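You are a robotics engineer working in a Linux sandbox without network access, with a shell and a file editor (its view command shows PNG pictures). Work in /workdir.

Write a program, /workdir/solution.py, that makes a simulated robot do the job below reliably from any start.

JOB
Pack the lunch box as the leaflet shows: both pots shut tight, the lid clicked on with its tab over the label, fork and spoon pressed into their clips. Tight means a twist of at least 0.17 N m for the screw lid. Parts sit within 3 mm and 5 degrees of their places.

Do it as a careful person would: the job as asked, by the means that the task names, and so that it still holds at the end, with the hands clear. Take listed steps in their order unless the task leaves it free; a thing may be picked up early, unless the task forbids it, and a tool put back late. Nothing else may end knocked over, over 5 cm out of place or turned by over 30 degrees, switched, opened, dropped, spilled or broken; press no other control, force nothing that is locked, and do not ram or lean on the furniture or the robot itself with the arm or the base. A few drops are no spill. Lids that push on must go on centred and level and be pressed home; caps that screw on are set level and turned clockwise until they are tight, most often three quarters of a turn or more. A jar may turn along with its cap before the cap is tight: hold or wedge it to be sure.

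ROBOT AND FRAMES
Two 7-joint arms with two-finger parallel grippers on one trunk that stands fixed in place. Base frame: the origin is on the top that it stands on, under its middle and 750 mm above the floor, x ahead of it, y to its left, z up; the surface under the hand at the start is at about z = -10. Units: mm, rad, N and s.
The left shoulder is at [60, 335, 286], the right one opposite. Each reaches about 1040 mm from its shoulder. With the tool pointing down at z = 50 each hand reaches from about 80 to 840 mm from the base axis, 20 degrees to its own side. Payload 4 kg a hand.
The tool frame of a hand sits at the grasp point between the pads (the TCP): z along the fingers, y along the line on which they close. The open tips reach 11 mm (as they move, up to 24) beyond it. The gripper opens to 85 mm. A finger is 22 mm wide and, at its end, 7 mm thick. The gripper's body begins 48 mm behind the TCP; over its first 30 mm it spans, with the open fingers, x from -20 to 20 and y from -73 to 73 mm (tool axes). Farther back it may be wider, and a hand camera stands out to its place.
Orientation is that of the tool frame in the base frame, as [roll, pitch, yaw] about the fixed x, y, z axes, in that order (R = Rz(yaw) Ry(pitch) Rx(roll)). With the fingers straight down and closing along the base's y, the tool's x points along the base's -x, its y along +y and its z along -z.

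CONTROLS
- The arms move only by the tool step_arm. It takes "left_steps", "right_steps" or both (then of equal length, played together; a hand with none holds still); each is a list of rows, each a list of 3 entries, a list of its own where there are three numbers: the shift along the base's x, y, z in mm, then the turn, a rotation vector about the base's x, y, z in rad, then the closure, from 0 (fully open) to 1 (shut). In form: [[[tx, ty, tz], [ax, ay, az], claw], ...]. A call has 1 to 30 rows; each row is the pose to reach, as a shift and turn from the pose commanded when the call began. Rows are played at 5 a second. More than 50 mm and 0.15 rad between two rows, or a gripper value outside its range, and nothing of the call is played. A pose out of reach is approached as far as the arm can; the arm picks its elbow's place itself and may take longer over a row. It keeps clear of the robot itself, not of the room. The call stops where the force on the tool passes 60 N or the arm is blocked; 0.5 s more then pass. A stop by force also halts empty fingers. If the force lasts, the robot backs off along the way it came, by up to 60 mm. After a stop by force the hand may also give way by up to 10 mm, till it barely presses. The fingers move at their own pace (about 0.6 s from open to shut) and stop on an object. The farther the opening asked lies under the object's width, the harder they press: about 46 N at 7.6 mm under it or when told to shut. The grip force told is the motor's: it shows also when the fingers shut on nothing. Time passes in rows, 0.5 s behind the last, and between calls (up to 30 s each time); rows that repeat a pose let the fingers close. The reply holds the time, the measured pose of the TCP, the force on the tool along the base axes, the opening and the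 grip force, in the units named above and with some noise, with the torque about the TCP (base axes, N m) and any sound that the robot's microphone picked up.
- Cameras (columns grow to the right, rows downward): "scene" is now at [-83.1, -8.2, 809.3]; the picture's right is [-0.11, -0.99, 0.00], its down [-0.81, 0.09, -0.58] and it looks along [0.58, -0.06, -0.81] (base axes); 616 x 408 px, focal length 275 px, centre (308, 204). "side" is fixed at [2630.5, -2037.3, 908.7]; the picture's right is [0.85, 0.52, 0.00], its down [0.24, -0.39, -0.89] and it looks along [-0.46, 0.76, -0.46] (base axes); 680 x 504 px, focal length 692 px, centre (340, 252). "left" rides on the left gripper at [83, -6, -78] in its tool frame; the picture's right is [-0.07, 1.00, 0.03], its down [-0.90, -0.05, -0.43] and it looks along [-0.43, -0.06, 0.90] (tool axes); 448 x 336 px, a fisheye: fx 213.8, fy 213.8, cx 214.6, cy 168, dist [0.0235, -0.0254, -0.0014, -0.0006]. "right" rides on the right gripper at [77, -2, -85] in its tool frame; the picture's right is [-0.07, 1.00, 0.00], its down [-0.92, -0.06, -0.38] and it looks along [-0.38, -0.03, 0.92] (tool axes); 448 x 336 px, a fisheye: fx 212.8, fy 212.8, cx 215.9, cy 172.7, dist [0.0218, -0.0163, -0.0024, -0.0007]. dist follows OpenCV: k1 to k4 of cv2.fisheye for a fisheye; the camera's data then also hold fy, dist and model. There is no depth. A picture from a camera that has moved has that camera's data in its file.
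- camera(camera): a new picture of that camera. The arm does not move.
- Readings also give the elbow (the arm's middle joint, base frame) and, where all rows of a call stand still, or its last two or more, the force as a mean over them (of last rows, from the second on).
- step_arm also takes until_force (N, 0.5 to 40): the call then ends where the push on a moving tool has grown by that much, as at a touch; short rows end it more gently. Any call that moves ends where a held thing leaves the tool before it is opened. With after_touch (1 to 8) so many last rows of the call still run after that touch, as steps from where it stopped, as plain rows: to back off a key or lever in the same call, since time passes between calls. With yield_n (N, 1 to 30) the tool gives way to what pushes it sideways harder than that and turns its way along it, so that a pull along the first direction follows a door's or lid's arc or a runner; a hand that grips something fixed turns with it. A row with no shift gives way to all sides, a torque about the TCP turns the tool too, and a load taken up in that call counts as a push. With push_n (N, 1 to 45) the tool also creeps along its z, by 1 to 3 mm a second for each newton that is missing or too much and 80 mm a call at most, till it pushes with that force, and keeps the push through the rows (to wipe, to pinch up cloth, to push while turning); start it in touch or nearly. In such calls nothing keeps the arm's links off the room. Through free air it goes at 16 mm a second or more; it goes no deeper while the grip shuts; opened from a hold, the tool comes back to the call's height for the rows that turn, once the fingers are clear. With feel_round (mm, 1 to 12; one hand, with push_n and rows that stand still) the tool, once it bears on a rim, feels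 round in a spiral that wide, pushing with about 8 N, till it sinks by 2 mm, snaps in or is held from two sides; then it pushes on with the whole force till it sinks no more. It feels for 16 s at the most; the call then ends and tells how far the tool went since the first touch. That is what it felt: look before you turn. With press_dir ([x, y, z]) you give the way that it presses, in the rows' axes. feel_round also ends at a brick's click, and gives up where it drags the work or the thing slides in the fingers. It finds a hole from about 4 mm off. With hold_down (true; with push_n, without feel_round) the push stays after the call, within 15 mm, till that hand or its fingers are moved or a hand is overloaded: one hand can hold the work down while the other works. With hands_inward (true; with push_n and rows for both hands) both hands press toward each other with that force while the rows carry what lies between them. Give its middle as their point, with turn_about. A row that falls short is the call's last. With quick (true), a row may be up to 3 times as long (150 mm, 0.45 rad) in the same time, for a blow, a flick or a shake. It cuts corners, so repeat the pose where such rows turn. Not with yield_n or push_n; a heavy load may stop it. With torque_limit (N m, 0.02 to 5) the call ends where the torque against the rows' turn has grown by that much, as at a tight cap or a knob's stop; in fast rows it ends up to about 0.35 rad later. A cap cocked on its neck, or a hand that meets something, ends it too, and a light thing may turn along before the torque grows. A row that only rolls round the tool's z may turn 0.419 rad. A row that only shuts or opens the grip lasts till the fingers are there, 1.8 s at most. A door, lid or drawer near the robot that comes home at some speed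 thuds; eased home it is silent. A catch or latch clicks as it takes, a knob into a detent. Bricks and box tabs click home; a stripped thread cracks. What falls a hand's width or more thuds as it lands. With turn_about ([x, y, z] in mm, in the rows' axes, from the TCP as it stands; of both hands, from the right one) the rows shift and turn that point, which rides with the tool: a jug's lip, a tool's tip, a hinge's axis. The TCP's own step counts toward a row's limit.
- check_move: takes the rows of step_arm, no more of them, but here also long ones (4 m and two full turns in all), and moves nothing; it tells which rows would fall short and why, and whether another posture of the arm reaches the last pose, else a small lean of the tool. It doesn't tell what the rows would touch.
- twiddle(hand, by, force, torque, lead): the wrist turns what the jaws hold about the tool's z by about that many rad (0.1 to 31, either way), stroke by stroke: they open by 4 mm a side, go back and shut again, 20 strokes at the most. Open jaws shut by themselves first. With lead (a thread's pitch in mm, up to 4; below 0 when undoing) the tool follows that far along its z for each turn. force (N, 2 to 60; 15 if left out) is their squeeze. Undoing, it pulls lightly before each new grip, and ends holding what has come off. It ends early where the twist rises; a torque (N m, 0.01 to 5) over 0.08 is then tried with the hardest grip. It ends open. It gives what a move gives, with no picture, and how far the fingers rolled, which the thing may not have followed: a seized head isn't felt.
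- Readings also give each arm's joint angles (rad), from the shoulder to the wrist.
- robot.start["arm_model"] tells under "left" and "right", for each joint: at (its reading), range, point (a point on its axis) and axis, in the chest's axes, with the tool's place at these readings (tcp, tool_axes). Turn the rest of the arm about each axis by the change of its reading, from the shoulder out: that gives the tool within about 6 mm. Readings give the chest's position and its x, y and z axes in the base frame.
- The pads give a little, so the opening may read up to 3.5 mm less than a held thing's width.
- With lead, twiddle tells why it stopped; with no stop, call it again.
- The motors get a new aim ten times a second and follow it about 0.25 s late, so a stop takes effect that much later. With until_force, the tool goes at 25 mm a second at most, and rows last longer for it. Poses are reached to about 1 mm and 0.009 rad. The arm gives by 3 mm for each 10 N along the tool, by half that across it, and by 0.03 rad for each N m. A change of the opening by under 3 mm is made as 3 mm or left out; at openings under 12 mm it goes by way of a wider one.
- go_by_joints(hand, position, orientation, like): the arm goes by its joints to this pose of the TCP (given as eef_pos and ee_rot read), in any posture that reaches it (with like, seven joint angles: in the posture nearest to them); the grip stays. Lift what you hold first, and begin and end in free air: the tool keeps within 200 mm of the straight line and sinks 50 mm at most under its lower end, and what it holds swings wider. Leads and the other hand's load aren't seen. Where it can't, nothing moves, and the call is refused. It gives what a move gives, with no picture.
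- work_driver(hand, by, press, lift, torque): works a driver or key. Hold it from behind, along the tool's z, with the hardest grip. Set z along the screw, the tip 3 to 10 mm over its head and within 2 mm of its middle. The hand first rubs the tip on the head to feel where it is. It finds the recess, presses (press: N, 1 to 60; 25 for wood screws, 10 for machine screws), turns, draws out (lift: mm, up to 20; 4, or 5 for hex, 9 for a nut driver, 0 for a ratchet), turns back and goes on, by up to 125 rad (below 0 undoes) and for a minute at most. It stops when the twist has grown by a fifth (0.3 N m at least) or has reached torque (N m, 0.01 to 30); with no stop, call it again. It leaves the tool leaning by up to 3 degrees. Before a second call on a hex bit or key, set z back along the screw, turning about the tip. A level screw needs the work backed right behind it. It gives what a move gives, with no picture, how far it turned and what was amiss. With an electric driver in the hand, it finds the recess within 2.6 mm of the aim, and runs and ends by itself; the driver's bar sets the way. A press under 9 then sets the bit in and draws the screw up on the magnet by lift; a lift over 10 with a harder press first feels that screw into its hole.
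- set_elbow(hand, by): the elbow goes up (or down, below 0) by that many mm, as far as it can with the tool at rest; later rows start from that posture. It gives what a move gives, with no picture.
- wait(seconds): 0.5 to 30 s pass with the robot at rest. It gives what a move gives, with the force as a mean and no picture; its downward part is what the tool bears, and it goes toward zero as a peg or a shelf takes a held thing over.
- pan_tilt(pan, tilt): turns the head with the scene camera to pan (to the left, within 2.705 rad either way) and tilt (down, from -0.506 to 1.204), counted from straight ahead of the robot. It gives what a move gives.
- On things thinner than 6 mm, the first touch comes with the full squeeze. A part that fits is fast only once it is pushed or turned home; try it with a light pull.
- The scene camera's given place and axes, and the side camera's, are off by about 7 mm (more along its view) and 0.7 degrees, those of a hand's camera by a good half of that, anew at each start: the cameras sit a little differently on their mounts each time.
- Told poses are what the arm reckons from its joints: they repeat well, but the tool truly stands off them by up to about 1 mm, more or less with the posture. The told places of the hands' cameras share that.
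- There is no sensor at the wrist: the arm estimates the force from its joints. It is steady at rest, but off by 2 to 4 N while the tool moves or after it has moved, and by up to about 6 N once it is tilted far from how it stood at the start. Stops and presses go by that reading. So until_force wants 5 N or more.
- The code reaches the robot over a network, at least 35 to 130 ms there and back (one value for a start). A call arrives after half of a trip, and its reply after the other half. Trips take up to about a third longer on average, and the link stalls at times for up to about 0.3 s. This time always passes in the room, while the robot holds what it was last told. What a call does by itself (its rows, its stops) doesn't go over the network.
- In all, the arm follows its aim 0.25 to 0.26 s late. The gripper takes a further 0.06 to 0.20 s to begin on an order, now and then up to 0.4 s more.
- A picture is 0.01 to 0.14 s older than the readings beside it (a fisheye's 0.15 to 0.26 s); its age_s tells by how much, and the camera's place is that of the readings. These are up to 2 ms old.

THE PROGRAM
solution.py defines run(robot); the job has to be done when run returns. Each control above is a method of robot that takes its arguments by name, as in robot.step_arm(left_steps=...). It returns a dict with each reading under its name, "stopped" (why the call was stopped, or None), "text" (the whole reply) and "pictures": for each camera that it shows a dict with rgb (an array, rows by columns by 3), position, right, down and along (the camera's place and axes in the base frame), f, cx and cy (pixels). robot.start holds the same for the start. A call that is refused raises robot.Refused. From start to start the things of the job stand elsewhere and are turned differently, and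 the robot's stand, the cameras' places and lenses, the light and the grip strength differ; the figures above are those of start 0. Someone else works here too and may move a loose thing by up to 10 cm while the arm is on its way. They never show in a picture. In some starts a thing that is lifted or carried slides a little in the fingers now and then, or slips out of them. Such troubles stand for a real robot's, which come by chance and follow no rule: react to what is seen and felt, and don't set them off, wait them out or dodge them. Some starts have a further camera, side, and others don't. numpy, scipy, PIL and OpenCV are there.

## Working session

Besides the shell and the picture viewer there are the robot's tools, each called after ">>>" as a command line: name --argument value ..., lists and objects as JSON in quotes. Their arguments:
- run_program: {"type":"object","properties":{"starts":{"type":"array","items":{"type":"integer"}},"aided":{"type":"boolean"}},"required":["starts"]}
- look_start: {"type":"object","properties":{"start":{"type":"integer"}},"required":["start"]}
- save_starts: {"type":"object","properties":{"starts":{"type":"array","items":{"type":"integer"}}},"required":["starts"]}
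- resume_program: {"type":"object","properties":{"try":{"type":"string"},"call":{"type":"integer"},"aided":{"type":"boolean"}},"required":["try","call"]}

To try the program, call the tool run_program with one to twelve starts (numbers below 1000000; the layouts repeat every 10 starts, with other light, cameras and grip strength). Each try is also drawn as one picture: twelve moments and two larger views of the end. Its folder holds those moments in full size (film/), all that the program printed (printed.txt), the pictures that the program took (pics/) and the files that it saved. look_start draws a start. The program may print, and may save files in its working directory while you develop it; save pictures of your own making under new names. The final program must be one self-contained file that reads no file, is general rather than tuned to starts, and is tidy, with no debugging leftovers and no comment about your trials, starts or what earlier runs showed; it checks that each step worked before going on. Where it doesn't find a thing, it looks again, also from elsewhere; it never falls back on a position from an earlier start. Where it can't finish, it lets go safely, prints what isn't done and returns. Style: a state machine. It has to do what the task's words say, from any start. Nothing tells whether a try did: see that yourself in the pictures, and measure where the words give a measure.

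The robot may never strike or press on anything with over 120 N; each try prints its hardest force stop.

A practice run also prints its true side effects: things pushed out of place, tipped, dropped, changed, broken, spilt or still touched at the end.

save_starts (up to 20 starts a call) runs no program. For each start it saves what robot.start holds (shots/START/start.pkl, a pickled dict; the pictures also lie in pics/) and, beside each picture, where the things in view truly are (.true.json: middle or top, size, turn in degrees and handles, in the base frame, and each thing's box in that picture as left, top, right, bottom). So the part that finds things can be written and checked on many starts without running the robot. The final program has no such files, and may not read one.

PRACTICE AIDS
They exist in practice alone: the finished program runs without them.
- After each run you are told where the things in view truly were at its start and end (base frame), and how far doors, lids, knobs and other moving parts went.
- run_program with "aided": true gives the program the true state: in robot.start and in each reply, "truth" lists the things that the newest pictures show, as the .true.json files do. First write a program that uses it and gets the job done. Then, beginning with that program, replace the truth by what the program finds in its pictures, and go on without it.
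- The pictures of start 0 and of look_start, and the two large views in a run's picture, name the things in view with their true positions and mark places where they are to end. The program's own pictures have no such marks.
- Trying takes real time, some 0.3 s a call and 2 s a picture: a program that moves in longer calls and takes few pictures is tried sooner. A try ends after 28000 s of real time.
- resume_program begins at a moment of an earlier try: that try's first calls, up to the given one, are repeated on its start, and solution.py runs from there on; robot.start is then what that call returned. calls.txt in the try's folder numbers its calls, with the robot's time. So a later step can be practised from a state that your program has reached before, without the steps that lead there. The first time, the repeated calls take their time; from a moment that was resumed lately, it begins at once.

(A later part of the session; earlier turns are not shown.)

```bash
cd /workdir && wc src/*.py && cat src/h_packer.py src/z_run.py
```

```text
  119   494  3352 src/a_geom.py
  195  1371 10719 src/b_view.py
  157  1294  9044 src/c_kinds.py
  307  1643 13772 src/e_hand.py
  296  1897 14971 src/f_bench.py
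  178  1276 10179 src/g_stray.py
  625  3512 31754 src/h_packer.py
    4     3    42 src/z_run.py
 1881 11490 93833 total


# ---------------------------------------------------------------------------
# The state machine. Each state is the method of its name and gives the next state.
# ---------------------------------------------------------------------------

class State(Enum):
    FIND_BOX = auto()
    CALIBRATE = auto()
    FIND_LABEL = auto()
    TAKE_STOCK = auto()
    CHOOSE = auto()
    LOCATE = auto()
    GRASP = auto()
    CARRY = auto()
    SEAT = auto()
    RELEASE = auto()
    CHECK = auto()
    NUDGE = auto()
    PRESS = auto()
    SCREW = auto()
    TIGHTEN = auto()
    SEARCH = auto()
    RETRIEVE = auto()
    DRAG = auto()
    HAND_OVER = auto()
    SET_BACK = auto()
    RECOVER = auto()
    FINISH = auto()
    END = auto()


class Packer:
    MOST_TROUBLES = 25
    MOST_TRIES = 14  # of grasps, nudges and strokes on one part
    TWIST = 0.2  # N m that the screw lid has to withstand

    def __init__(self, robot):
        self.link, self.bench = Link(robot), Bench()
        self.hands = [Hand(self.link, side) for side in ("left", "right")]
        self.hand, self.part = self.hands[0], None  # those at work
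        self.how = self.held = None  # the way the part is handled, and its pose in the tool frame
        self.taken_at = self.target = None  # the poses of the TCP for grasping it and for setting it down
        self.grip_view = self.overview = None  # the views of it as it was grasped, and of the whole board
        self.random = np.random.default_rng(0)
        self.troubles = self.looks = 0
        self.ready = self.doubt = False

    def run(self):
        state = State.FIND_BOX
        while state is not State.END:
            try:
                state = getattr(self, state.name.lower())()
            except (Trouble, ArithmeticError, ValueError, cv2.error) as trouble:
                print(f"{state.name}: {trouble}")
                self.troubles += 1
                state = State.RECOVER if self.troubles < self.MOST_TROUBLES else State.FINISH

    # Helpers

    def use(self, hand):
        for other in sorted(self.hands, key=lambda other: other is hand):
            if other is not hand or other.wound_up:
                other.park()
        self.hand = hand
        return hand

    def use_nearest(self, place):
        """The hand at work, unless the other one reaches the place clearly better."""
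        def cost(hand):
            return hand.effort(hand_pose(place, hand.bearing(place))) - 1.5 * (hand is self.hand)
        return self.use(min(self.hands, key=cost))

    def look_from(self, T):
        self.use(self.hand).travel(T, self.bench.cruise, Hand.OPEN)
        return self.hand.look()

    def lose(self):
        self.held = None
        self.bench.forget(self.part)
        raise Trouble(f"the {self.part.kind} has slipped from the fingers")

    def openings(self, how=None):
        """The openings at which the fingers come down round the part, hold it and let it go."""
        how = how or self.how
        return np.array([how.width + 14, how.held, how.loose]) * self.bench.scale

    def best_target(self, hand, hold, goal, relief=None):
        """The cost and the pose of the TCP for setting the part down; hold is the TCP in its frame."""
        period, relief = self.part.how.period, relief or self.bench.relief(goal, self.part)
        first = 0 if period else yaw_of(self.bench.box) - yaw_of(goal @ hold)
        poses = [goal @ level((0, 0, 0), first + turn) @ hold for turn in np.arange(0, 6.2, period or PI / 12)]
        return min(((hand.effort(T) + relief.crowding(T, self.openings()[1:]), T) for T in poses), key=first_item)

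    def plan_grasp(self):
        """The hand, and its pose in the part's frame, with most room at both ends of the way."""
        part, bench, how = self.part, self.bench, self.part.how
        here, there = bench.relief(part.pose, part), bench.relief(bench.goal(part), part)
        wide, held, loose = self.openings()
        first = 0 if how.period else yaw_of(bench.box) - yaw_of(part.pose)
        apart = PI / 2 if part.kind == "ice pack" else PI if how.period else PI / 12
        options = []
        for hand, x, turn in product(self.hands, how.offsets, np.arange(0, 6.2, apart)):
            hold = hand_pose((x * bench.scale, 0, how.tips * bench.scale + tip_reach(held)), first + turn)
            T = part.pose @ hold
            cost = hand.effort(T) + here.crowding(T, (held, loose)) + here.crowding(T, (wide,)) / 2 + abs(x) / 2
            cost += self.best_target(hand, hold, bench.goal(part), there)[0]
            options.append((cost - (hand is self.hand), hand, hold))
        return min(options, key=first_item)[1:]

    def touch_top(self):
        """Sets the finger tips on the middle of a packed part; gives the TCP's pose for that."""
        part, bench = self.part, self.bench
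        relief, spread = bench.relief(part.pose, part), part.how.spread
        top = np.array([0, 0, part.how.top * bench.scale + tip_reach(spread)])
        hand = self.use(min(self.hands, key=lambda hand: abs(hand.spare_reach(hand_pose(part.pose[:3, 3], 0)) - 250)))
        if part.fastening == "screw" and not part.fast:
            start = hand.above(part.pose[:3, 3] + top, 2.2)
        else:
            way = unit(bench.error(part)[:3]) * (part.how.inside > 0)
            start = min((hand_pose(part.pose[:3, 3] + top, yaw_of(bench.box) + k * PI / 8) for k in range(16)),
                        key=lambda T: hand.effort(T) + relief.crowding(T, (spread, part.how.inside or spread))
                        + 12 * abs(way @ T[:3, 0]))
        hand.travel(hand.within_reach(at_height(start, bench.cruise) @ pose((-40, 0, 0))), bench.cruise, spread)
        views = [hand.look()]
        bench.track_box(views)
        if not bench.track_part(part, views):
            raise Trouble(f"the {part.kind} is not where it was put")
        start[:2, 3] = part.pose[:2, 3]
        hand.go(at_height(start, bench.cruise), raised(start, 14), pace=20)
        hand.settle(raised(start, 14))
        hand.touch(raised(start, -14))
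        return start

    def excess(self):
        """How much too high the part under the finger tips stands."""
        part, bench = self.part, self.bench
        return self.hand.tcp[2, 3] - tip_reach(self.hand.gap) - part.how.top * bench.scale - bench.goal(part)[2, 3]

    # Getting to know the place

    def find_box(self):
        bench, area = self.bench, (level((480, 0, 3)), (380, 600))
        for hand in self.hands:
            hand.straighten()
            hand.park()
        for pan in np.roll([0.0, 0.45, -0.45], self.troubles):
            self.link.call("pan_tilt", pan=float(pan), tilt=0.92)
            views = [View(self.link.call("camera", camera="scene")["pictures"]["scene"])]
            lid = bench.guesses("box lid", views, *area, 1)[0][1]
            for score, T in bench.guesses("box", views, *area, 4):
                if score > 0.45 and not bench.lies_on("box", T, lid[:3, 3]):
                    bench.box = T
                    return State.CALIBRATE
        raise Trouble("the box is not in sight")

    def calibrate(self):
        """Feels the height of the box's floor. Then fits the box, the scale of the set and each
        camera's seat on its hand to views all round."""
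        bench, views, heights = self.bench, {}, []
        for hand in self.hands:
            self.use(hand)
            turns = hand.sign * np.array([-2.3, -0.8, 0.8, 2.3])
            far = [self.look_from(hand.above(bench.beside(hand.sign * 110, 230), turn)) for turn in turns[1::-1]]
            bench.box = bench.guesses("box", far, bench.box, (120, 120), 1)[0][1]
            views[hand] = far + [self.look_from(hand.above(bench.beside(0, 120), turn)) for turn in turns]
            hand.go(hand.above(bench.beside(0, 120)), gap=0)
            hand.go(raised(hand.tcp, -65), pace=20)
            heights.append(hand.touch(raised(hand.tcp, -55)))
            hand.ease_off(12)
        bench.box = at_height(bench.box, np.mean(heights) - FLOOR * bench.scale)
        bench.scale = np.mean([bench.calibrate(views[hand], True)[1] for hand in self.hands])
        for hand in self.hands:
            bench.box, _, hand.mount_error = bench.calibrate(views[hand], False)
            hand.balance_white(views[hand])
        return State.FIND_LABEL

    def find_label(self):
        bench = self.bench
        sides = [bench.box, bench.box @ level((0, 0, 0), PI)]
        for box in sorted(sides, key=lambda box: box[:3, 1] @ box[:3, 3]):
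            T = box @ hand_pose((0, -100, 140), -PI / 2)
            view = self.look_from(self.use_nearest(T[:3, 3]).within_reach(T))
            wall = np.array([[(x, -BOX_Y, z) for z in (18, 22, 25)] for x in (-70, -15, 0, 15, 70)])
            saturation = sample(view.hsv[1], view.project(apply(box, wall * bench.scale))).mean(1)
            if saturation[1:4].mean() < 0.7 * saturation[::4].mean():
                bench.box, self.ready = box, True
                return State.TAKE_STOCK
        raise Trouble("the box's label is not in sight")

    def take_stock(self):
        """Finds the loose parts anew, from other places each time. What doesn't stand on the board is astray."""
        bench, self.overview = self.bench, []
        for part in bench.parts:
            part.pose = part.pose if part.packed else None
        for hand in sorted(self.hands, key=lambda hand: hand is not self.hand):
            place = bench.beside(hand.sign * (190, 250, 110)[self.looks % 3], (225, 260)[self.looks % 2])
            self.use(hand)
            self.overview += [self.look_from(hand.above(place, turn)) for turn in hand.round_trip()]
        if not bench.lid.astray:
            bench.track_box(self.overview)
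        bench.take_stock(self.overview)
        self.looks += 1
        for part in bench.parts:
            part.astray = part.astray or part.pose is None
        if bench.rear is None:
            bench.mark_places()
        return State.CHOOSE

    def choose(self):
        """Goes on with what is astray, or else the first step of the leaflet that is not as it should be."""
        bench = self.bench
        for part in sorted(bench.parts, key=lambda part: part.tries if part.astray else np.inf):
            if not part.packed:
                state = State.SEARCH if part.astray else State.LOCATE
            elif bench.is_off(part):
                part.corrections += 1
                part = bench.rider(part) or part
                state = State.NUDGE if part.how.drag else State.LOCATE
            elif part.fastening and not part.fast:
                state = State.SCREW if part.fastening == "screw" else State.PRESS
            else:
                continue
            self.part, self.how = part, part.how
            part.tries += 1
            return state if part.tries <= self.MOST_TRIES else State.FINISH
        return State.FINISH

    # Moving a part

    def locate(self):
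        part, bench = self.part, self.bench
        for _ in range(3):
            hand, hold = self.plan_grasp()
            self.use(hand)
            if part is bench.lid and not bench.over_box(part.pose):  # in the hand, it will hide the box
                bench.track_box([self.look_from(at_height(bench.goal(part) @ hold, bench.cruise + 10))])
            over = at_height(hand_pose((part.pose @ hold)[:3, 3], yaw_of(part.pose @ hold)), bench.cruise)
            aside = min((over @ pose((0, y, 0)) for y in (45, -45)), key=lambda T: norm((T - bench.box)[:2, 3]))
            views = [self.look_from(hand.within_reach(aside)), self.look_from(over)]
            before, found = part.pose, bench.find_near(part.kind, part.pose, views, 30)
            if found is None:
                if part.packed:
                    bench.forget(part)
                return State.TAKE_STOCK
            bench.move_part(part, found)
            if part.tries < 2 and bench.refine(part.kind, found, views)[0] < 0.62:  # it may have been knocked over
                bench.forget(part)
                return State.TAKE_STOCK
            if norm(difference(before, found) * LEVERS) < 8:
                self.taken_at = found @ hold
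                return State.GRASP
        raise Trouble(f"the {part.kind} does not lie still")

    def grasp(self):
        part, bench, hand = self.part, self.bench, self.hand
        (wide, held, loose), relief = self.openings(), bench.relief(part.pose, part)
        wide = loose if relief.overlaps(self.taken_at, (wide,))[1] else wide
        hold = inverse(part.pose) @ raised(self.taken_at, min(relief.overlaps(self.taken_at, (held,))[0], 5))
        top = max(corners[:, 2].max() for corners in bench.solids(part.kind, part.pose))
        ready = at_height(part.pose @ hold, max(top + 12, bench.ground + 42) + tip_reach(wide))
        hand.go(ready, gap=wide, pace=15)
        hand.settle(ready)
        if hand.lower(part.pose @ hold, 4, 6):
            hand.go(ready, pace=15)
            part.astray = part.tries > 1 and not part.packed
            if part.astray:
                return State.RETRIEVE
            raise Trouble(f"the fingers met something on their way down to the {part.kind}")
        merit, found = bench.refine(part.kind, part.pose, [hand.look()])
        moved = merit < 0.2 or (merit > 0.6 and norm((found - part.pose)[:2, 3]) > 4)
        self.doubt = moved and not self.doubt
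        if self.doubt:
            hand.go(ready, pace=15)
            return State.CHOOSE
        hand.settle(part.pose @ hold)
        hand.grip(*np.multiply(part.how.shut, bench.scale))
        self.taken_at, self.held = hand.tcp, inverse(hand.tcp) @ part.pose
        self.held = centred(self.held, part.how.period)
        part.packed = part.fast = False
        if not held / 2 < hand.gap < held + 5:
            raise Trouble(f"the fingers do not close on the {part.kind} as they should")
        self.grip_view = hand.look()
        return State.CARRY

    def carry(self):
        """Brings the part over its place and sees there how it, the box and its base now stand."""
        part, bench, hand = self.part, self.bench, self.hand
        height = bench.skyline + 10 + hand.tcp[2, 3] - (hand.tcp @ self.held)[2, 3]
        over = self.best_target(hand, inverse(self.held), bench.goal(part))[1]
        hand.go(at_height(hand.tcp, height), pace=14)
        stops = (40, 0) if part.how.width > 20 else (0,)  # from right above, a bulky part hides its place
        for back in stops:
            hand.go(hand.within_reach(at_height(over, height) @ pose((-back, 0, 0))), pace=30)
            view = hand.look()
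            self.held = bench.in_hand(part.kind, self.held, self.grip_view, view)
            if self.held is None:
< truncated lines 308-346 >
...le(at_height(target, hand.tcp[2, 3]))
            unloaded = hand.read("wrist_torque")
            hand.lower(raised(target, -5), 2, 5.5)
            height = hand.tcp[2, 3] - target[2, 3]
            if height < part.proud + 2.5:
                hand.press(part.how.push, target[2, 3] - 3)
                return
            if "divider" in part.kind and height > entry - 6:
                hand.press(5, hand.tcp[2, 3] - 2)
                shift = (-np.sign(np.cross(UP, hand.read("wrist_torque") - unloaded) @ target[:3, 0]), 0, 0)
            else:
                shift = (next(along), 0, 0) if "divider" in part.kind and height < 30 else (0, next(across), 0)
            hand.ease_off(4)
            target = target @ pose(shift)

    def release(self):
        part, hand = self.part, self.hand
        part.pose, part.packed = hand.tcp @ self.held, True
        height = part.pose[2, 3] if part.fastening in ("snap", "screw") else self.bench.goal(part)[2, 3]
        part.pose = upright(part.pose, height)
        hand.ease_off()
        self.let_go()
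        return State.CHECK

    def let_go(self):
        hand = self.hand
        hand.set_gap(self.openings()[2])
        self.held = None
        hand.go(raised(hand.tcp, 25), pace=6)
        hand.go(at_height(hand.tcp, max(hand.tcp[2, 3], self.bench.cruise)), pace=15)

    def check(self):
        """Measures all that is packed against the box."""
        bench = self.bench
        place = bench.beside(0, 118)
        hand = self.use_nearest(place)
        turn = wrap(yaw_of(bench.box) - hand.bearing(place) - PI / 2, PI).clip(-0.9, 0.9)
        turns = sorted((turn + PI / 2, turn - PI / 2), key=lambda turn: abs(turn - hand.winding(hand.tcp)))
        views = [self.look_from(hand.above(place, turn)) for turn in turns]
        bench.track_box(views)
        for part in bench.parts:
            if not bench.in_sight(part) or ("divider" in part.kind and part is not self.part):
                continue
            if not bench.track_part(part, views) and not bench.rider(part):
                print(f"The {part.kind} is not at its place.")
                bench.forget(part)
        return State.TAKE_STOCK if any(part.astray for part in bench.parts) else State.CHOOSE

    # Work with the finger tips

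    def nudge(self):
        """Drags the part to its place, by its top or with the fingers spread inside it."""
        start = self.touch_top()
        hand, part = self.hand, self.part
        if part.how.inside:
            hand.ease_off(2)
            hand.set_gap(part.how.inside * self.bench.scale)
        else:
            hand.press(7, start[2, 3] - 8)
        step = self.bench.error(part.base if part.fastening else part)
        hand.line(step, max(norm(step[:3]), 20 * abs(step[5])) + 1)
        if part.how.inside:
            hand.set_gap(0)
        hand.ease_off(12)
        return State.CHECK

    def press(self):
        """Presses the part home. What snaps must have been heard to, or have borne the full force twice."""
        part, bench = self.part, self.bench
        start = self.touch_top()
        silent = part.fastening == "snap" and self.link.snaps == part.snaps
        self.hand.press(54 if silent else 25, start[2, 3] - 14)
        if silent and self.link.snaps == part.snaps:
            self.hand.ease_off()
            self.hand.press(54, start[2, 3] - 14)
        excess = self.excess()
        self.hand.ease_off(12)
        part.packed = part.fast = excess < 2.4
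        part.pose = at_height(part.pose, bench.goal(part)[2, 3] + excess * (not part.fast))
        if not part.fast:
            print(f"The {part.kind} does not go home and stands {excess:.1f} mm high.")
        return State.CHECK if part.fast else State.CHOOSE

    def screw(self):
        """Runs the lid down its thread, stroke by stroke, and keeps the pot in its place."""
        part, bench, turn = self.part, self.bench, 4.2
        for _ in range(7):
            start = self.touch_top()
            hand = self.hand
            hand.press(13, start[2, 3] - 14)
            before, feed = self.excess(), PITCH * turn / (2 * PI)
            hand.line(bench.error(part.base) - (0, 0, feed, 0, 0, turn), 30, push_n=13)
            after = self.excess()
            hand.ease_off(12)
            part.pose = at_height(part.pose, bench.goal(part)[2, 3] + max(after, 0))
            if before - after < 0.5 * feed and after < 1.8:
                return State.TIGHTEN
        part.packed = after < 3.5  # or else the thread has not taken, and the lid is set on anew
        raise Trouble(f"the screw lid still stands {after:.1f} mm high")

    def tighten(self):
        """A hard push holds the pot on the floor of the box while the lid is turned. Then the lid
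        has to withstand the twist, twice."""
        part, turn = self.part, np.array([0, 0, 0, 0, 0, -1.0])
        start = self.touch_top()
        hand, proofs = self.hand, 0
        for stroke in range(5):
            hand.press(51, start[2, 3] - 8)
            if stroke == 0:
                hand.line(1.2 * turn, 12)
            else:
                proofs += "torque" in hand.line(0.4 * turn, 10, torque_limit=self.TWIST)
            hand.ease_off(4)
            if proofs == 2:
                part.fast, part.pose = True, at_height(part.pose, self.bench.goal(part)[2, 3])
                return State.CHECK
            hand.lower(raised(hand.tcp, -15), 2, 6)
        raise Trouble("the screw lid does not take the twist")

    # Bringing back a part that has gone astray

    def search(self):
        part, bench = self.part, self.bench
        guess, last = ([] if T is None else [apply(T, middle_of(part.kind))] for T in (part.pose, part.last))
        part.pose, finds = None, []
        spots = list(Hunt(bench, part.kind, self.overview).spots())
        for place in guess + spots[:1] + last + spots[1:]:
            hand, views = self.use_nearest(bench.headroom(place)), []
            for aside in (0, 120):
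                for turn in hand.round_trip():
                    stand = bench.headroom(apply(hand.above(place, turn), (0, aside, 0)))
                    views.append(self.look_from(hand.above(stand, turn)))
            finds.append(Hunt(bench, part.kind, views).near(place, self.random))
            if finds[-1][0] > Hunt.SURE:
                break
        rank, T = max(finds, key=first_item)
        if rank < Hunt.FOUND:
            part.astray = False
            raise Trouble(f"the {part.kind} is not in sight")
        bench.turn_up(part, T)
        return State.RETRIEVE if part.astray else State.CHECK if part.packed else State.CHOOSE

    def plan_retrieval(self):
        """The hand, its handling and its pose in the part's frame; each try varies the choice."""
        part, scale, options = self.part, self.bench.scale, []
        here = self.bench.relief(part.pose, part)
        for cost, how, hold in holds(part.kind, scale):
            T, (wide, held, loose) = part.pose @ hold, self.openings(how)
            lean, askew = PI - tilt_of(T), PI - tilt_of(hold)
            if lean < 0.95:
                cost += 15 * lean ** 2 + 5 * min(askew, 1) + 12 * (not stands_free(hold, held))
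                cost += here.crowding(T, (held, loose)) + here.crowding(T, (wide,)) / 2
                options += [(cost + hand.effort(T) + self.random.normal(0, part.tries / 2), hand, how, hold)
                            for hand in self.hands]
        for _, hand, how, hold in sorted(options, key=first_item)[:60]:
            if stands_free(hold, how.held * scale) or any(second_holds(part.kind, scale, hold, how.held * scale)):
                return hand, how, hold
        raise Trouble(f"there is no way to take the {part.kind} as it lies")

    def take(self, hand, how, lying, hold):
        """Advances along the fingers and shuts them on the part that is lying so; tells whether they hold it."""
        (_, held, _), T, opening = self.openings(how), lying @ hold, hand.asked
        hand.settle(T @ pose((0, 0, -30)))
        if hand.lower(T, 3, 6):
            hand.settle(hand.tcp @ pose((0, 0, -1)))
        if norm((hand.tcp - T)[:3, 3]) < 7:
            hand.grip(*np.multiply(how.shut, self.bench.scale))
            if held / 2 < hand.gap < held + 5 and hand.squeeze > 0.8:
                self.hand, self.how, self.held = hand, how, inverse(hand.tcp) @ lying
                return True
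        hand.set_gap(opening)
        return False

    def retrieve(self):
        part, bench = self.part, self.bench
        hand, self.how, hold = self.plan_retrieval()
        T, (wide, held, loose), relief = part.pose @ hold, self.openings(), bench.relief(part.pose, part)
        gap = next((gap for gap in np.arange(wide, loose, -2) if not relief.overlaps(raised(T, 3), (gap,))[1]), loose)
        ready, self.taken_at = T @ pose((0, 0, -50)), T
        self.use(hand).travel(ready, bench.cruise + 20, gap, 20)
        if not self.take(hand, self.how, part.pose, hold):
            hand.go(ready, pace=10)
            if part.how.drag or "divider" in part.kind or part.kind in CUTLERY:
                return State.DRAG
            raise Trouble(f"the fingers get no hold on the {part.kind}")
        hand.go(raised(hand.tcp, 40), pace=8)
        hand.go(*(hand.within_reach(at_height(hand.tcp, bench.cruise + z)) for z in (20, 110)), pace=20)
        if hand.gap < held / 2 or (hand.squeeze < 0.5 and part.kind != "baking cup"):
            self.lose()
        return State.SET_BACK if stands_free(hold, held) else State.HAND_OVER

    def drag(self):
        """Draws the part away from what leaves the fingers no room, which may be the edge of the board."""
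        part, bench, hand = self.part, self.bench, self.hand
        relief, points = bench.relief(part.pose, part), apply(part.pose, surface(part.kind, bench.scale))
        low, high = points.min(0), points.max(0)
        top = np.r_[(low + high)[:2] / 2, high[2] + tip_reach(0)]
        away = bench.outward(top) * (low[2] < bench.ground - 5)
        shift = min(turned((7, 0), (14, 0)), key=lambda shift: 20 * relief.depths(points + shift + UP)[0]
                    + relief.crowding(pose(shift) @ self.taken_at, self.openings()[1:]) - 10 * shift @ away)
        start = min((hand_pose(top, k * PI / 8) for k in range(16)),
                    key=lambda T: hand.effort(T) + relief.crowding(T, (0,)))
        hand.travel(raised(start, 12), bench.cruise, 0, 20)
        hand.touch(raised(start, low[2] - high[2] - 6))
        hand.line(np.r_[shift, 0, 0, 0], norm(shift))
        hand.ease_off(12)
        part.pose = pose(shift) @ part.pose
        return State.CHOOSE

    def hand_over(self):
        """The other hand takes the part from its top, in the air between the arms."""
        part, bench, giver, first = self.part, self.bench, self.hand, inverse(self.held)
        taker, back = next(hand for hand in self.hands if hand is not giver), pose((0, 0, -70))
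        lean = (PI - tilt_of(first)) / 2
        wanted = [(0, -hand.sign * np.sin(lean), -np.cos(lean)) for hand in (giver, taker)] + [(1, 0, 1)]
        turn = Rotation.align_vectors(wanted, [first[:3, 2], -UP, first[:3, 0]], (1, 1, 0.02))[0].as_rotvec()
        meetings = [level((520, 0, bench.ground + 330), yaw) @ pose(turn=turn) for yaw in (-0.4, 0, 0.4)]
        options = [(cost + giver.effort(T @ first) + taker.effort(T @ hold), T, hold)
                   for cost, hold in second_holds(part.kind, bench.scale, first, giver.gap) for T in meetings]
        if not options:
            raise Trouble(f"there is no room for a second hand on the {part.kind}")
        _, meeting, second = min(options, key=first_item)
        try:
            taker.go(meeting @ second @ back @ back, gap=self.openings(part.how)[0])
            giver.go(meeting @ first @ back, meeting @ first, pace=25)
            giver.settle(meeting @ first)
            if not self.take(taker, part.how, meeting, second):
                raise Trouble(f"the second hand gets no hold on the {part.kind}")
            self.taken_at = self.spare_place()
            giver.set_gap(giver.gap + 10)
        finally:
            for hand in (giver, taker):
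                hand.go(hand.tcp @ back, pace=10)
            self.use(self.hand)
        return State.SET_BACK

    def spare_place(self):
        """The pose of the TCP for setting the part down where it, or one that is packed, stood at first."""
        part, bench, options = self.part, self.bench, []
        points = (next(iter(patches(part.kind).values()))[0] + middle_of(part.kind)) * bench.scale
        for other in bench.parts:
            if other.home is not None and (other is part or (other.packed and part is not bench.lid)):
                place = other.home if other is part else at_height(other.home, bench.ground)
                relief = bench.relief(place, part)
                cost, T = self.best_target(self.hand, inverse(self.held), place, relief)
                cost += relief.depths(apply(place, points)).sum() + 20 * (other.how.width < 20 < part.how.width)
                options.append((cost + self.random.normal(0, part.tries), T))
        return min(options, key=first_item)[1]

    def set_back(self):
        """Where the part comes down on one of the board's stands, it is tried a little aside."""
        part, hand, target = self.part, self.hand, self.spare_place()
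        hand.travel(raised(target, 20), self.bench.cruise + 30, pace=25)
        for aside in (0, 14, -14):
            self.taken_at = pose(aside * target[:3, 1] * (1, 1, 0)) @ target
            hand.settle(raised(self.taken_at, 20))
            hand.lower(raised(self.taken_at, -3), 2, 6)
            if hand.tcp[2, 3] < target[2, 3] + 5 or aside < 0:
                break
            hand.go(raised(self.taken_at, 20), pace=8)
        part.pose = upright(hand.tcp @ self.held, (target @ self.held)[2, 3])
        self.let_go()
        return State.CHOOSE

    # Trouble and the end

    def put_back(self):
        hand, bench = self.hand, self.bench
        if hand.strain.any():
            hand.ease_off(4)
        if self.held is not None:
            hand.travel(raised(self.taken_at, 12), bench.cruise + 20, pace=20)
            hand.settle(raised(self.taken_at, 12))
            hand.lower(raised(self.taken_at, -1), 2, 6)
            self.let_go()

    def recover(self):
        self.put_back()
        return State.TAKE_STOCK if self.ready else State.FIND_BOX

    def finish(self):
        for step in (self.put_back, self.hand.park, *(hand.park for hand in self.hands)):
            try:
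                step()
            except Trouble as trouble:
                print(trouble)
        left = [part.kind for part in self.bench.parts
                if not part.packed or (part.fastening and not part.fast) or self.bench.is_off(part)]
        print("Not done: " + ", ".join(left) if left else "The lunch box is packed.")
        return State.END


def run(robot):
    Packer(robot).run()
```

```bash
cd /workdir && sed -n 300,350p src/h_packer.py; cat src/f_bench.py
```

```text
            if part is not bench.lid and (back == stops[0] or bench.over_box(view.camera)):
                bench.track_box([view], hidden)
            if back and part.base and not bench.track_part(part.base, [view], hidden) and part.tries < 2:
                raise Trouble(f"the {part.base.kind} does not show where it was put")
        self.target = self.best_target(hand, inverse(self.held), bench.goal(part))[1]
        hand.go(at_height(self.target, height), pace=25)
        return State.SEAT

    def seat(self):
        part, bench, hand, target = self.part, self.bench, self.hand, self.target
        hand.settle(at_height(target, hand.tcp[2, 3] - 4))
        if part.how.push:
            part.snaps = self.link.snaps
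            self.insert(target)
        else:
            fall = bench.relief(target, part).overlaps(target, self.openings()[1:])[0]
            target = raised(target, 1.04 * fall + 0.8)
            if not hand.lower(raised(target, 5), 4, 6):
                hand.settle(raised(target, 5))
                hand.lower(target, 1.5, 6)
        excess = hand.tcp[2, 3] - target[2, 3]
        if excess > (part.proud + 2.5 if part.how.push else 7):
            hand.ease_off(8)
            raise Trouble(f"the {part.kind} stops {excess:.0f} mm over its place")
        part.fast = part.fastening == "slot" and abs(excess) < 1.8
        return State.RELEASE

    def insert(self, target):
        """Lowers the part into its seat. Where it comes down on an edge instead, it is tried a little
        to and fro. For a divider the height tells the edge: the rim, where it has to go away from
        the end that bears, then the guides, then the notch."""
        part, hand = self.part, self.hand
        entry = part.how.entry * self.bench.scale
        height, across, along = entry, iter((-1, 2, -3, 4, -2)), iter((0.7, -1.4, 2.1, -2.8, 1.4))
        for _ in range(5):
            hand.go(at_height(target, min(target[2, 3] + height + 4, hand.tcp[2, 3])), pace=8)
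            hand.settle(at_height(target, hand.tcp[2, 3]))
            unloaded = hand.read("wrist_torque")
            hand.lower(raised(target, -5), 2, 5.5)
            height = hand.tcp[2, 3] - target[2, 3]
            if height < part.proud + 2.5:
                hand.press(part.how.push, target[2, 3] - 3)
                return
            if "divider" in part.kind and height > entry - 6:
                hand.press(5, hand.tcp[2, 3] - 2)
                shift = (-np.sign(np.cross(UP, hand.read("wrist_torque") - unloaded) @ target[:3, 0]), 0, 0)
            else:
                shift = (next(along), 0, 0) if "divider" in part.kind and height < 30 else (0, next(across), 0)
            hand.ease_off(4)
            target = target @ pose(shift)



# ---------------------------------------------------------------------------
# What is known of the board and the things on it
# ---------------------------------------------------------------------------

class Relief:
    """The heights of the obstacles about a place, each widened by several margins."""

    CELL, SIZE = 0.5, 640
    MARGINS = {0: 6.0, 1: 2.0, 3: 2.0, 6: 0.7, 10: 0.2}  # with the cost of each mm by which one is entered

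    def __init__(self, middle, ground, bodies):
        self.middle = middle[:2]
        heights = np.full((self.SIZE, self.SIZE), ground + 1.5, np.float32)
        for corners in sorted(bodies, key=lambda corners: corners[:, 2].max()):
            cv2.fillConvexPoly(heights, cv2.convexHull(self.cells(corners)), corners[:, 2].max())
        self.layers = np.dstack([
            cv2.dilate(heights, cv2.getStructuringElement(cv2.MORPH_ELLIPSE, (int(2 * m / self.CELL) + 1,) * 2))
            for m in self.MARGINS])

    def cells(self, points):
        return np.int32(np.round((points[:, :2] - self.middle) / self.CELL + self.SIZE / 2))

    def overlaps(self, T, gaps):
        """For each margin, how much higher the hand would have to be at these openings."""
        return self.depths(apply(T, np.vstack([skin(round(gap)) for gap in gaps])))

    def depths(self, points):
        columns, rows = self.cells(points).clip(0, self.SIZE - 1).T
        return (self.layers[rows, columns] - points[:, 2:]).max(0).clip(0)

    def crowding(self, T, gaps):
        return self.overlaps(T, gaps).clip(0, 30) @ list(self.MARGINS.values())


class Bench:
    SEEN = 0.42  # the least merit of a fit at which a thing counts as seen

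    def __init__(self):
        self.parts = leaflet()
        self.lid = next(part for part in self.parts if part.kind == "box lid")
        self.box, self.scale = None, 1.02
        self.rear = None  # the leaflet leans back from behind this y of the box's first place
        self.first_place = None

    @property
    def ground(self):
        return self.box[2, 3]

    @property
    def cruise(self):
        """The height of the TCP at which an empty hand clears everything."""
        return self.ground + 112

    @property
    def skyline(self):
        """The height of the highest thing on the board."""
        return self.ground + (72 if self.lid.packed else RIM) * self.scale

    def beside(self, left, height):
        """A place over the box's long axis, so far to the robot's left."""
        return apply(self.box, (left * np.sign(self.box[1, 0]), 0, height))

    def bodies(self, kind, T):
        return [(colour, apply(T, corners * self.scale)) for colour, corners in SHAPES[kind]]

    def solids(self, kind, T):
        return [corners for _, corners in self.bodies(kind, T)]

    def known(self):
        return [part for part in self.parts if part.pose is not None]

    def rider(self, part):
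        """The part that sits on this one, if any."""
        return next((other for other in self.parts if other.packed and other.base is part), None)

    def goal(self, part):
        base = self.box if part.base is None else part.base.pose
        return base @ level(part.place * self.scale, part.yaw)

    def error(self, part):
        """The step from where the part is to the nearest of its goals that look alike."""
        goal, period = self.goal(part), part.how.period
        turn = wrap(yaw_of(goal) - yaw_of(part.pose), period) if period else 0
        return np.r_[(goal - part.pose)[:2, 3], 0, 0, 0, turn]

    def is_off(self, part):
        """Whether a packed part is worth correcting; less so once that has been tried."""
        if "divider" in part.kind:
            return abs(self.error(part)[:3] @ part.pose[:3, 1]) > 1.8 + 0.35 * part.corrections
        if "lid" in part.kind or part.fast or (self.lid.packed and part.base is not self.lid):
            return False
        error = self.error(part) + (self.error(part.base) if part.kind == "quiche" else 0)
        allowed = min((1.5 if part.how.drag else 2.2) + 0.35 * part.corrections + 0.4 * bool(self.rider(part)), 3)
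        return norm(error[:2]) > allowed or abs(np.degrees(error[5])) > 1.6 * allowed

    def in_sight(self, part):
        rider = self.rider(part)
        covered = part.base is not self.lid if self.lid.packed else rider and rider.fastening
        return part.packed and not covered

    def forget(self, part):
        while self.rider(part):
            self.forget(self.rider(part))
        part.last, part.pose = part.pose, None
        part.packed, part.fast, part.astray = False, False, True

    def turn_up(self, part, T):
        """Notes where a part was found. It stays astray unless it stands on the board or about at its goal."""
        part.pose = T
        if tilt_of(T) > 0.14:
            return
        if part.base is None or part.base.packed:
            error, seat = self.error(part), self.goal(part)[2, 3]
            near = norm(error * LEVERS) < 7 if part.fastening else norm(error[:2]) < 18
            part.packed = near and abs(T[2, 3] - seat) < part.proud + 4
        low, span = (seat, part.proud) if part.packed else (self.ground, 7 * (part.kind in CUTLERY))
        z = np.clip(T[2, 3], low, low + span)
        if part.packed or (abs(T[2, 3] - z) < 4 and not self.over_box(T)):
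            part.pose, part.astray = upright(T, z), False

    def move_box(self, box):
        for part in self.parts:
            if part.packed:
                part.pose = box @ inverse(self.box) @ part.pose
        self.box = box

    def move_part(self, part, T):
        """A lid takes along what it sits on."""
        if part.packed and part is self.lid:
            self.move_box(T @ inverse(part.pose) @ self.box)
        elif part.packed and "lid" in part.kind:
            part.base.pose = upright(T, part.base.pose[2, 3])
        part.pose = T

    def lies_on(self, kind, T, place):
        outline = cv2.convexHull(np.float32(np.vstack(self.solids(kind, T))[:, :2]))
        return cv2.pointPolygonTest(outline, (float(place[0]), float(place[1])), True) > -3

    def over_box(self, T):
        return self.lies_on("box", self.box, T[:3, 3])

    def walls(self):
        """The walls of the box as (pose, corners); y is across each."""
        walls = []
        for k, (half, out) in enumerate(((BOX_X, BOX_Y), (BOX_Y, BOX_X)) * 2):
            T = self.box @ level((0, 0, 0), k * PI / 2) @ pose((0, out * self.scale, 0))
            walls.append((T, apply(T, block((-half, half), (-WALL, 0), (0, RIM)) * self.scale)))
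        return walls

    def screens(self, view, T):
        """The walls and dividers that stand between the camera and a part."""
        dividers = [(part.pose, self.solids(part.kind, part.pose)[0])
                    for part in self.parts if part.packed and "divider" in part.kind]
        between = []
        for wall, corners in self.walls() + dividers:
            eye, part = apply(inverse(wall), [view.eye, T[:3, 3]])[:, 1]
            if eye * part < 0 and abs(part) > 8 and T[2, 3] < corners[:, 2].max() - 15:
                between.append(corners)
        return between

    def mirrors(self, view):
        """The walls whose outside is seen at so flat an angle that it takes the colour of the board."""
        eyes = [(apply(inverse(wall), view.eye), wall, corners) for wall, corners in self.walls()]
        return [np.vstack([corners, corners + 8 * wall[:3, 1]])
                for eye, wall, corners in eyes if 0.01 < eye[1] / eye[2] < 0.25]

    def relief(self, T, without):
        """What a hand may meet round a part that lies at T."""
        bodies = [corners for _, corners in self.walls()] + [apply(self.box, prism(BOX_X, BOX_Y, 8, FLOOR + 1.5))]
        bodies += [apply(self.first_place, block((-260, 260), (self.rear + z / 2, self.rear + 200), (z + 20,)))
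                   for z in range(0, 260, 20)]
        for part in self.known():
            if part is not without:
                bodies += self.solids(part.kind, part.pose)
        lowest = np.vstack(self.solids(without.kind, T))[:, 2].min()
        return Relief(T[:3, 3], self.ground if lowest > self.ground - 5 else lowest - 1, bodies)

    def mark_places(self):
        for part in self.parts:
            part.home = part.pose
        corners = np.vstack([c for part in self.known() for c in self.solids(part.kind, part.pose)])
        self.first_place, self.rear = self.box, apply(inverse(self.box), corners)[:, 1].max() + 12

    def outward(self, place):
        """The direction away from the board, at a place beside it."""
        return self.first_place[:3, :3] @ unit((apply(inverse(self.first_place), place) / (350, 130, np.inf)) ** 3)

    def headroom(self, place):
        """The place at a height where a hand may turn without meeting the leaflet."""
        behind = apply(inverse(self.first_place), place)[1] - self.rear
        return np.r_[place[:2], self.ground + max(125, 205 + 2 * behind)]

    # Measuring

    def calibrate(self, views, with_scale):
        """Fits the box at its known height and the way a camera really sits on its hand.
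        Gives the box's pose, the scale and the camera's error."""
        def build(x, view):
            shift = view.camera @ inverse(view.told @ pose(x[4:7], x[7:]))
            return [("teal", apply(shift @ self.box @ level((*x[:2], 0), x[2]), SHAPES["box"][0][1] * x[3]))]

        fit = Fit(build, [0, 0, 0, self.scale, 0, 0, 0, 0, 0, 0],
                  [10, 10, 0.1, 0.03 * with_scale, 3, 3, 5, 0.006, 0.006, 0.006],
                  views, (14, 10, 6, 3, 2, 2), self.mirrors)
        if fit.merit < 0.55:
            raise Trouble("a camera's views of the box do not agree")
        return self.box @ level((*fit.x[:2], 0), fit.x[2]), fit.x[3], pose(fit.x[4:7], fit.x[7:])

    def refine(self, kind, T, views, hidden=(), leeway=5.0):
        """The merit and the pose of a thing that lies near T."""
        turn = 0.016 * leeway * bool(HANDLING[kind].period)
        lift, pitch = (3, 0.05) if kind in CUTLERY and not self.over_box(T) else (0, 0)
        fit = Fit(lambda x, view: self.bodies(kind, T @ pose(x[:3], x[3:])), np.zeros(6),
                  (leeway, leeway, lift, 0, pitch, turn), views, (8, 4, 2, 2),
                  lambda view: list(hidden) + (self.mirrors(view) if kind == "box" else self.screens(view, T)))
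        return fit.merit, T @ pose(fit.x[:3], fit.x[3:])

    def guesses(self, kind, views, frame, spans, count):
        return search(self.bodies(kind, np.eye(4)), HANDLING[kind].period, views, frame, spans, count)

    def candidates(self, kind, views, guesses, hidden=()):
        """The (rank, pose) of those guesses at which a fit sees the thing, best first."""
        found = []
        for score, T in guesses:
            steep = sorted(views, key=lambda view: -view.sight(T[:3, 3]))[:4]
            for turn in (0, PI / 2) if kind == "ice pack" else (0,):
                if score > 0.12:
                    merit, fitted = self.refine(kind, T @ level((0, 0, 0), turn), steep, hidden)
                    found += [(merit + score, fitted)] * int(merit > self.SEEN)
        return sorted(found, key=first_item, reverse=True)

    def find_near(self, kind, T, views, span, hidden=()):
        """The pose of a thing within the span about T, turned as little as may be; or None."""
        period = HANDLING[kind].period
        guesses = self.guesses(kind, views, level(T[:3, 3], yaw_of(T)), (span, span), 2)
        for _, found in self.candidates(kind, views, guesses, hidden):
            turn = yaw_of(found) - yaw_of(T)
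            return found @ level((0, 0, 0), (wrap(turn, period) if period else 0) - turn)
        return None

    def track(self, kind, T, views, span, hidden=()):
        """The pose of a thing that should still lie at T, or else within the span; or None.
        A single view says little along some directions, so it has to show a shift clearly."""
        merit, found = self.refine(kind, T, views, hidden)
        if len(views) == 1:
            steady = self.refine(kind, T, views, hidden, 0.25)
            merit, found = steady if steady[0] > max(merit - 0.15, 0.6) else (merit, found)
        return found if merit > 0.6 else self.find_near(kind, T, views, span, hidden)

    def track_box(self, views, hidden=()):
        kind, T = ("box lid", self.lid.pose) if self.lid.packed else ("box", self.box)
        found = self.track(kind, T, views, 120, hidden)
        if found is None:
            raise Trouble("the box is not where it was")
        self.move_box(found @ inverse(T) @ self.box)

    def track_part(self, part, views, hidden=()):
        """Measures a packed part anew; tells whether it is there."""
        rider = self.rider(part)
        hidden = list(hidden) + (self.solids(rider.kind, rider.pose) if rider else [])
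        found = part.pose if part is self.lid else self.track(part.kind, part.pose, views, 15, hidden)
        if found is not None:
            self.move_part(part, found)
        return found is not None

    def in_hand(self, kind, held, first, now):
        """The pose of a part in the tool frame, from how it has slid between two views; None if it is gone."""
        def fit(view):
            return Fit(lambda x, view: self.bodies(kind, view.tcp @ pose(x[:3], x[3:]) @ held),
                       np.zeros(6), (3, 1, 3, 0, 0.05, 0.01), [view], (12, 6, 3, 2, 2))

        before, after = fit(first), fit(now)
        if now.gap < first.gap - 2.2 or (now.squeeze < 0.8 and after.merit < 0.4 and after.tint < 0.5):
            return None
        across = np.r_[np.cross(unit(held[:3, 3] - apply(inverse(now.tcp), now.eye)), (0, 1, 0)), 0, 0, 0]
        slide = min(abs(across @ after.x), abs(across @ (after.x - before.x)))
        clear = after.merit > 0.65 and slide > (1.5 if before.merit > 0.65 else 4)
        return pose(after.x[:3], after.x[3:]) @ held if clear and kind in ("box lid", *CUTLERY) else held

    def is_taken(self, T):
        return self.over_box(T) or any(self.lies_on(part.kind, part.pose, T[:3, 3]) for part in self.known())

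    def take_stock(self, views):
        """Gives each part that has no place the best candidate that is not something else."""
        for count in (3, 20):
            found, wanted = [], [part for part in self.parts if part.pose is None]
            for kind in sorted({part.kind for part in wanted}):
                guesses = self.guesses(kind, views, raised(self.box, 6 * (kind in CUTLERY)), (470, 260), count)
                guesses = [(score, T) for score, T in guesses if not self.is_taken(T)][:6]
                found += [(rank, kind, T) for rank, T in self.candidates(kind, views, guesses)]
            for _, kind, T in sorted(found, key=first_item, reverse=True):
                part = next((part for part in wanted if part.kind == kind and part.pose is None), None)
                if part and not self.is_taken(T):
                    part.pose = T
```

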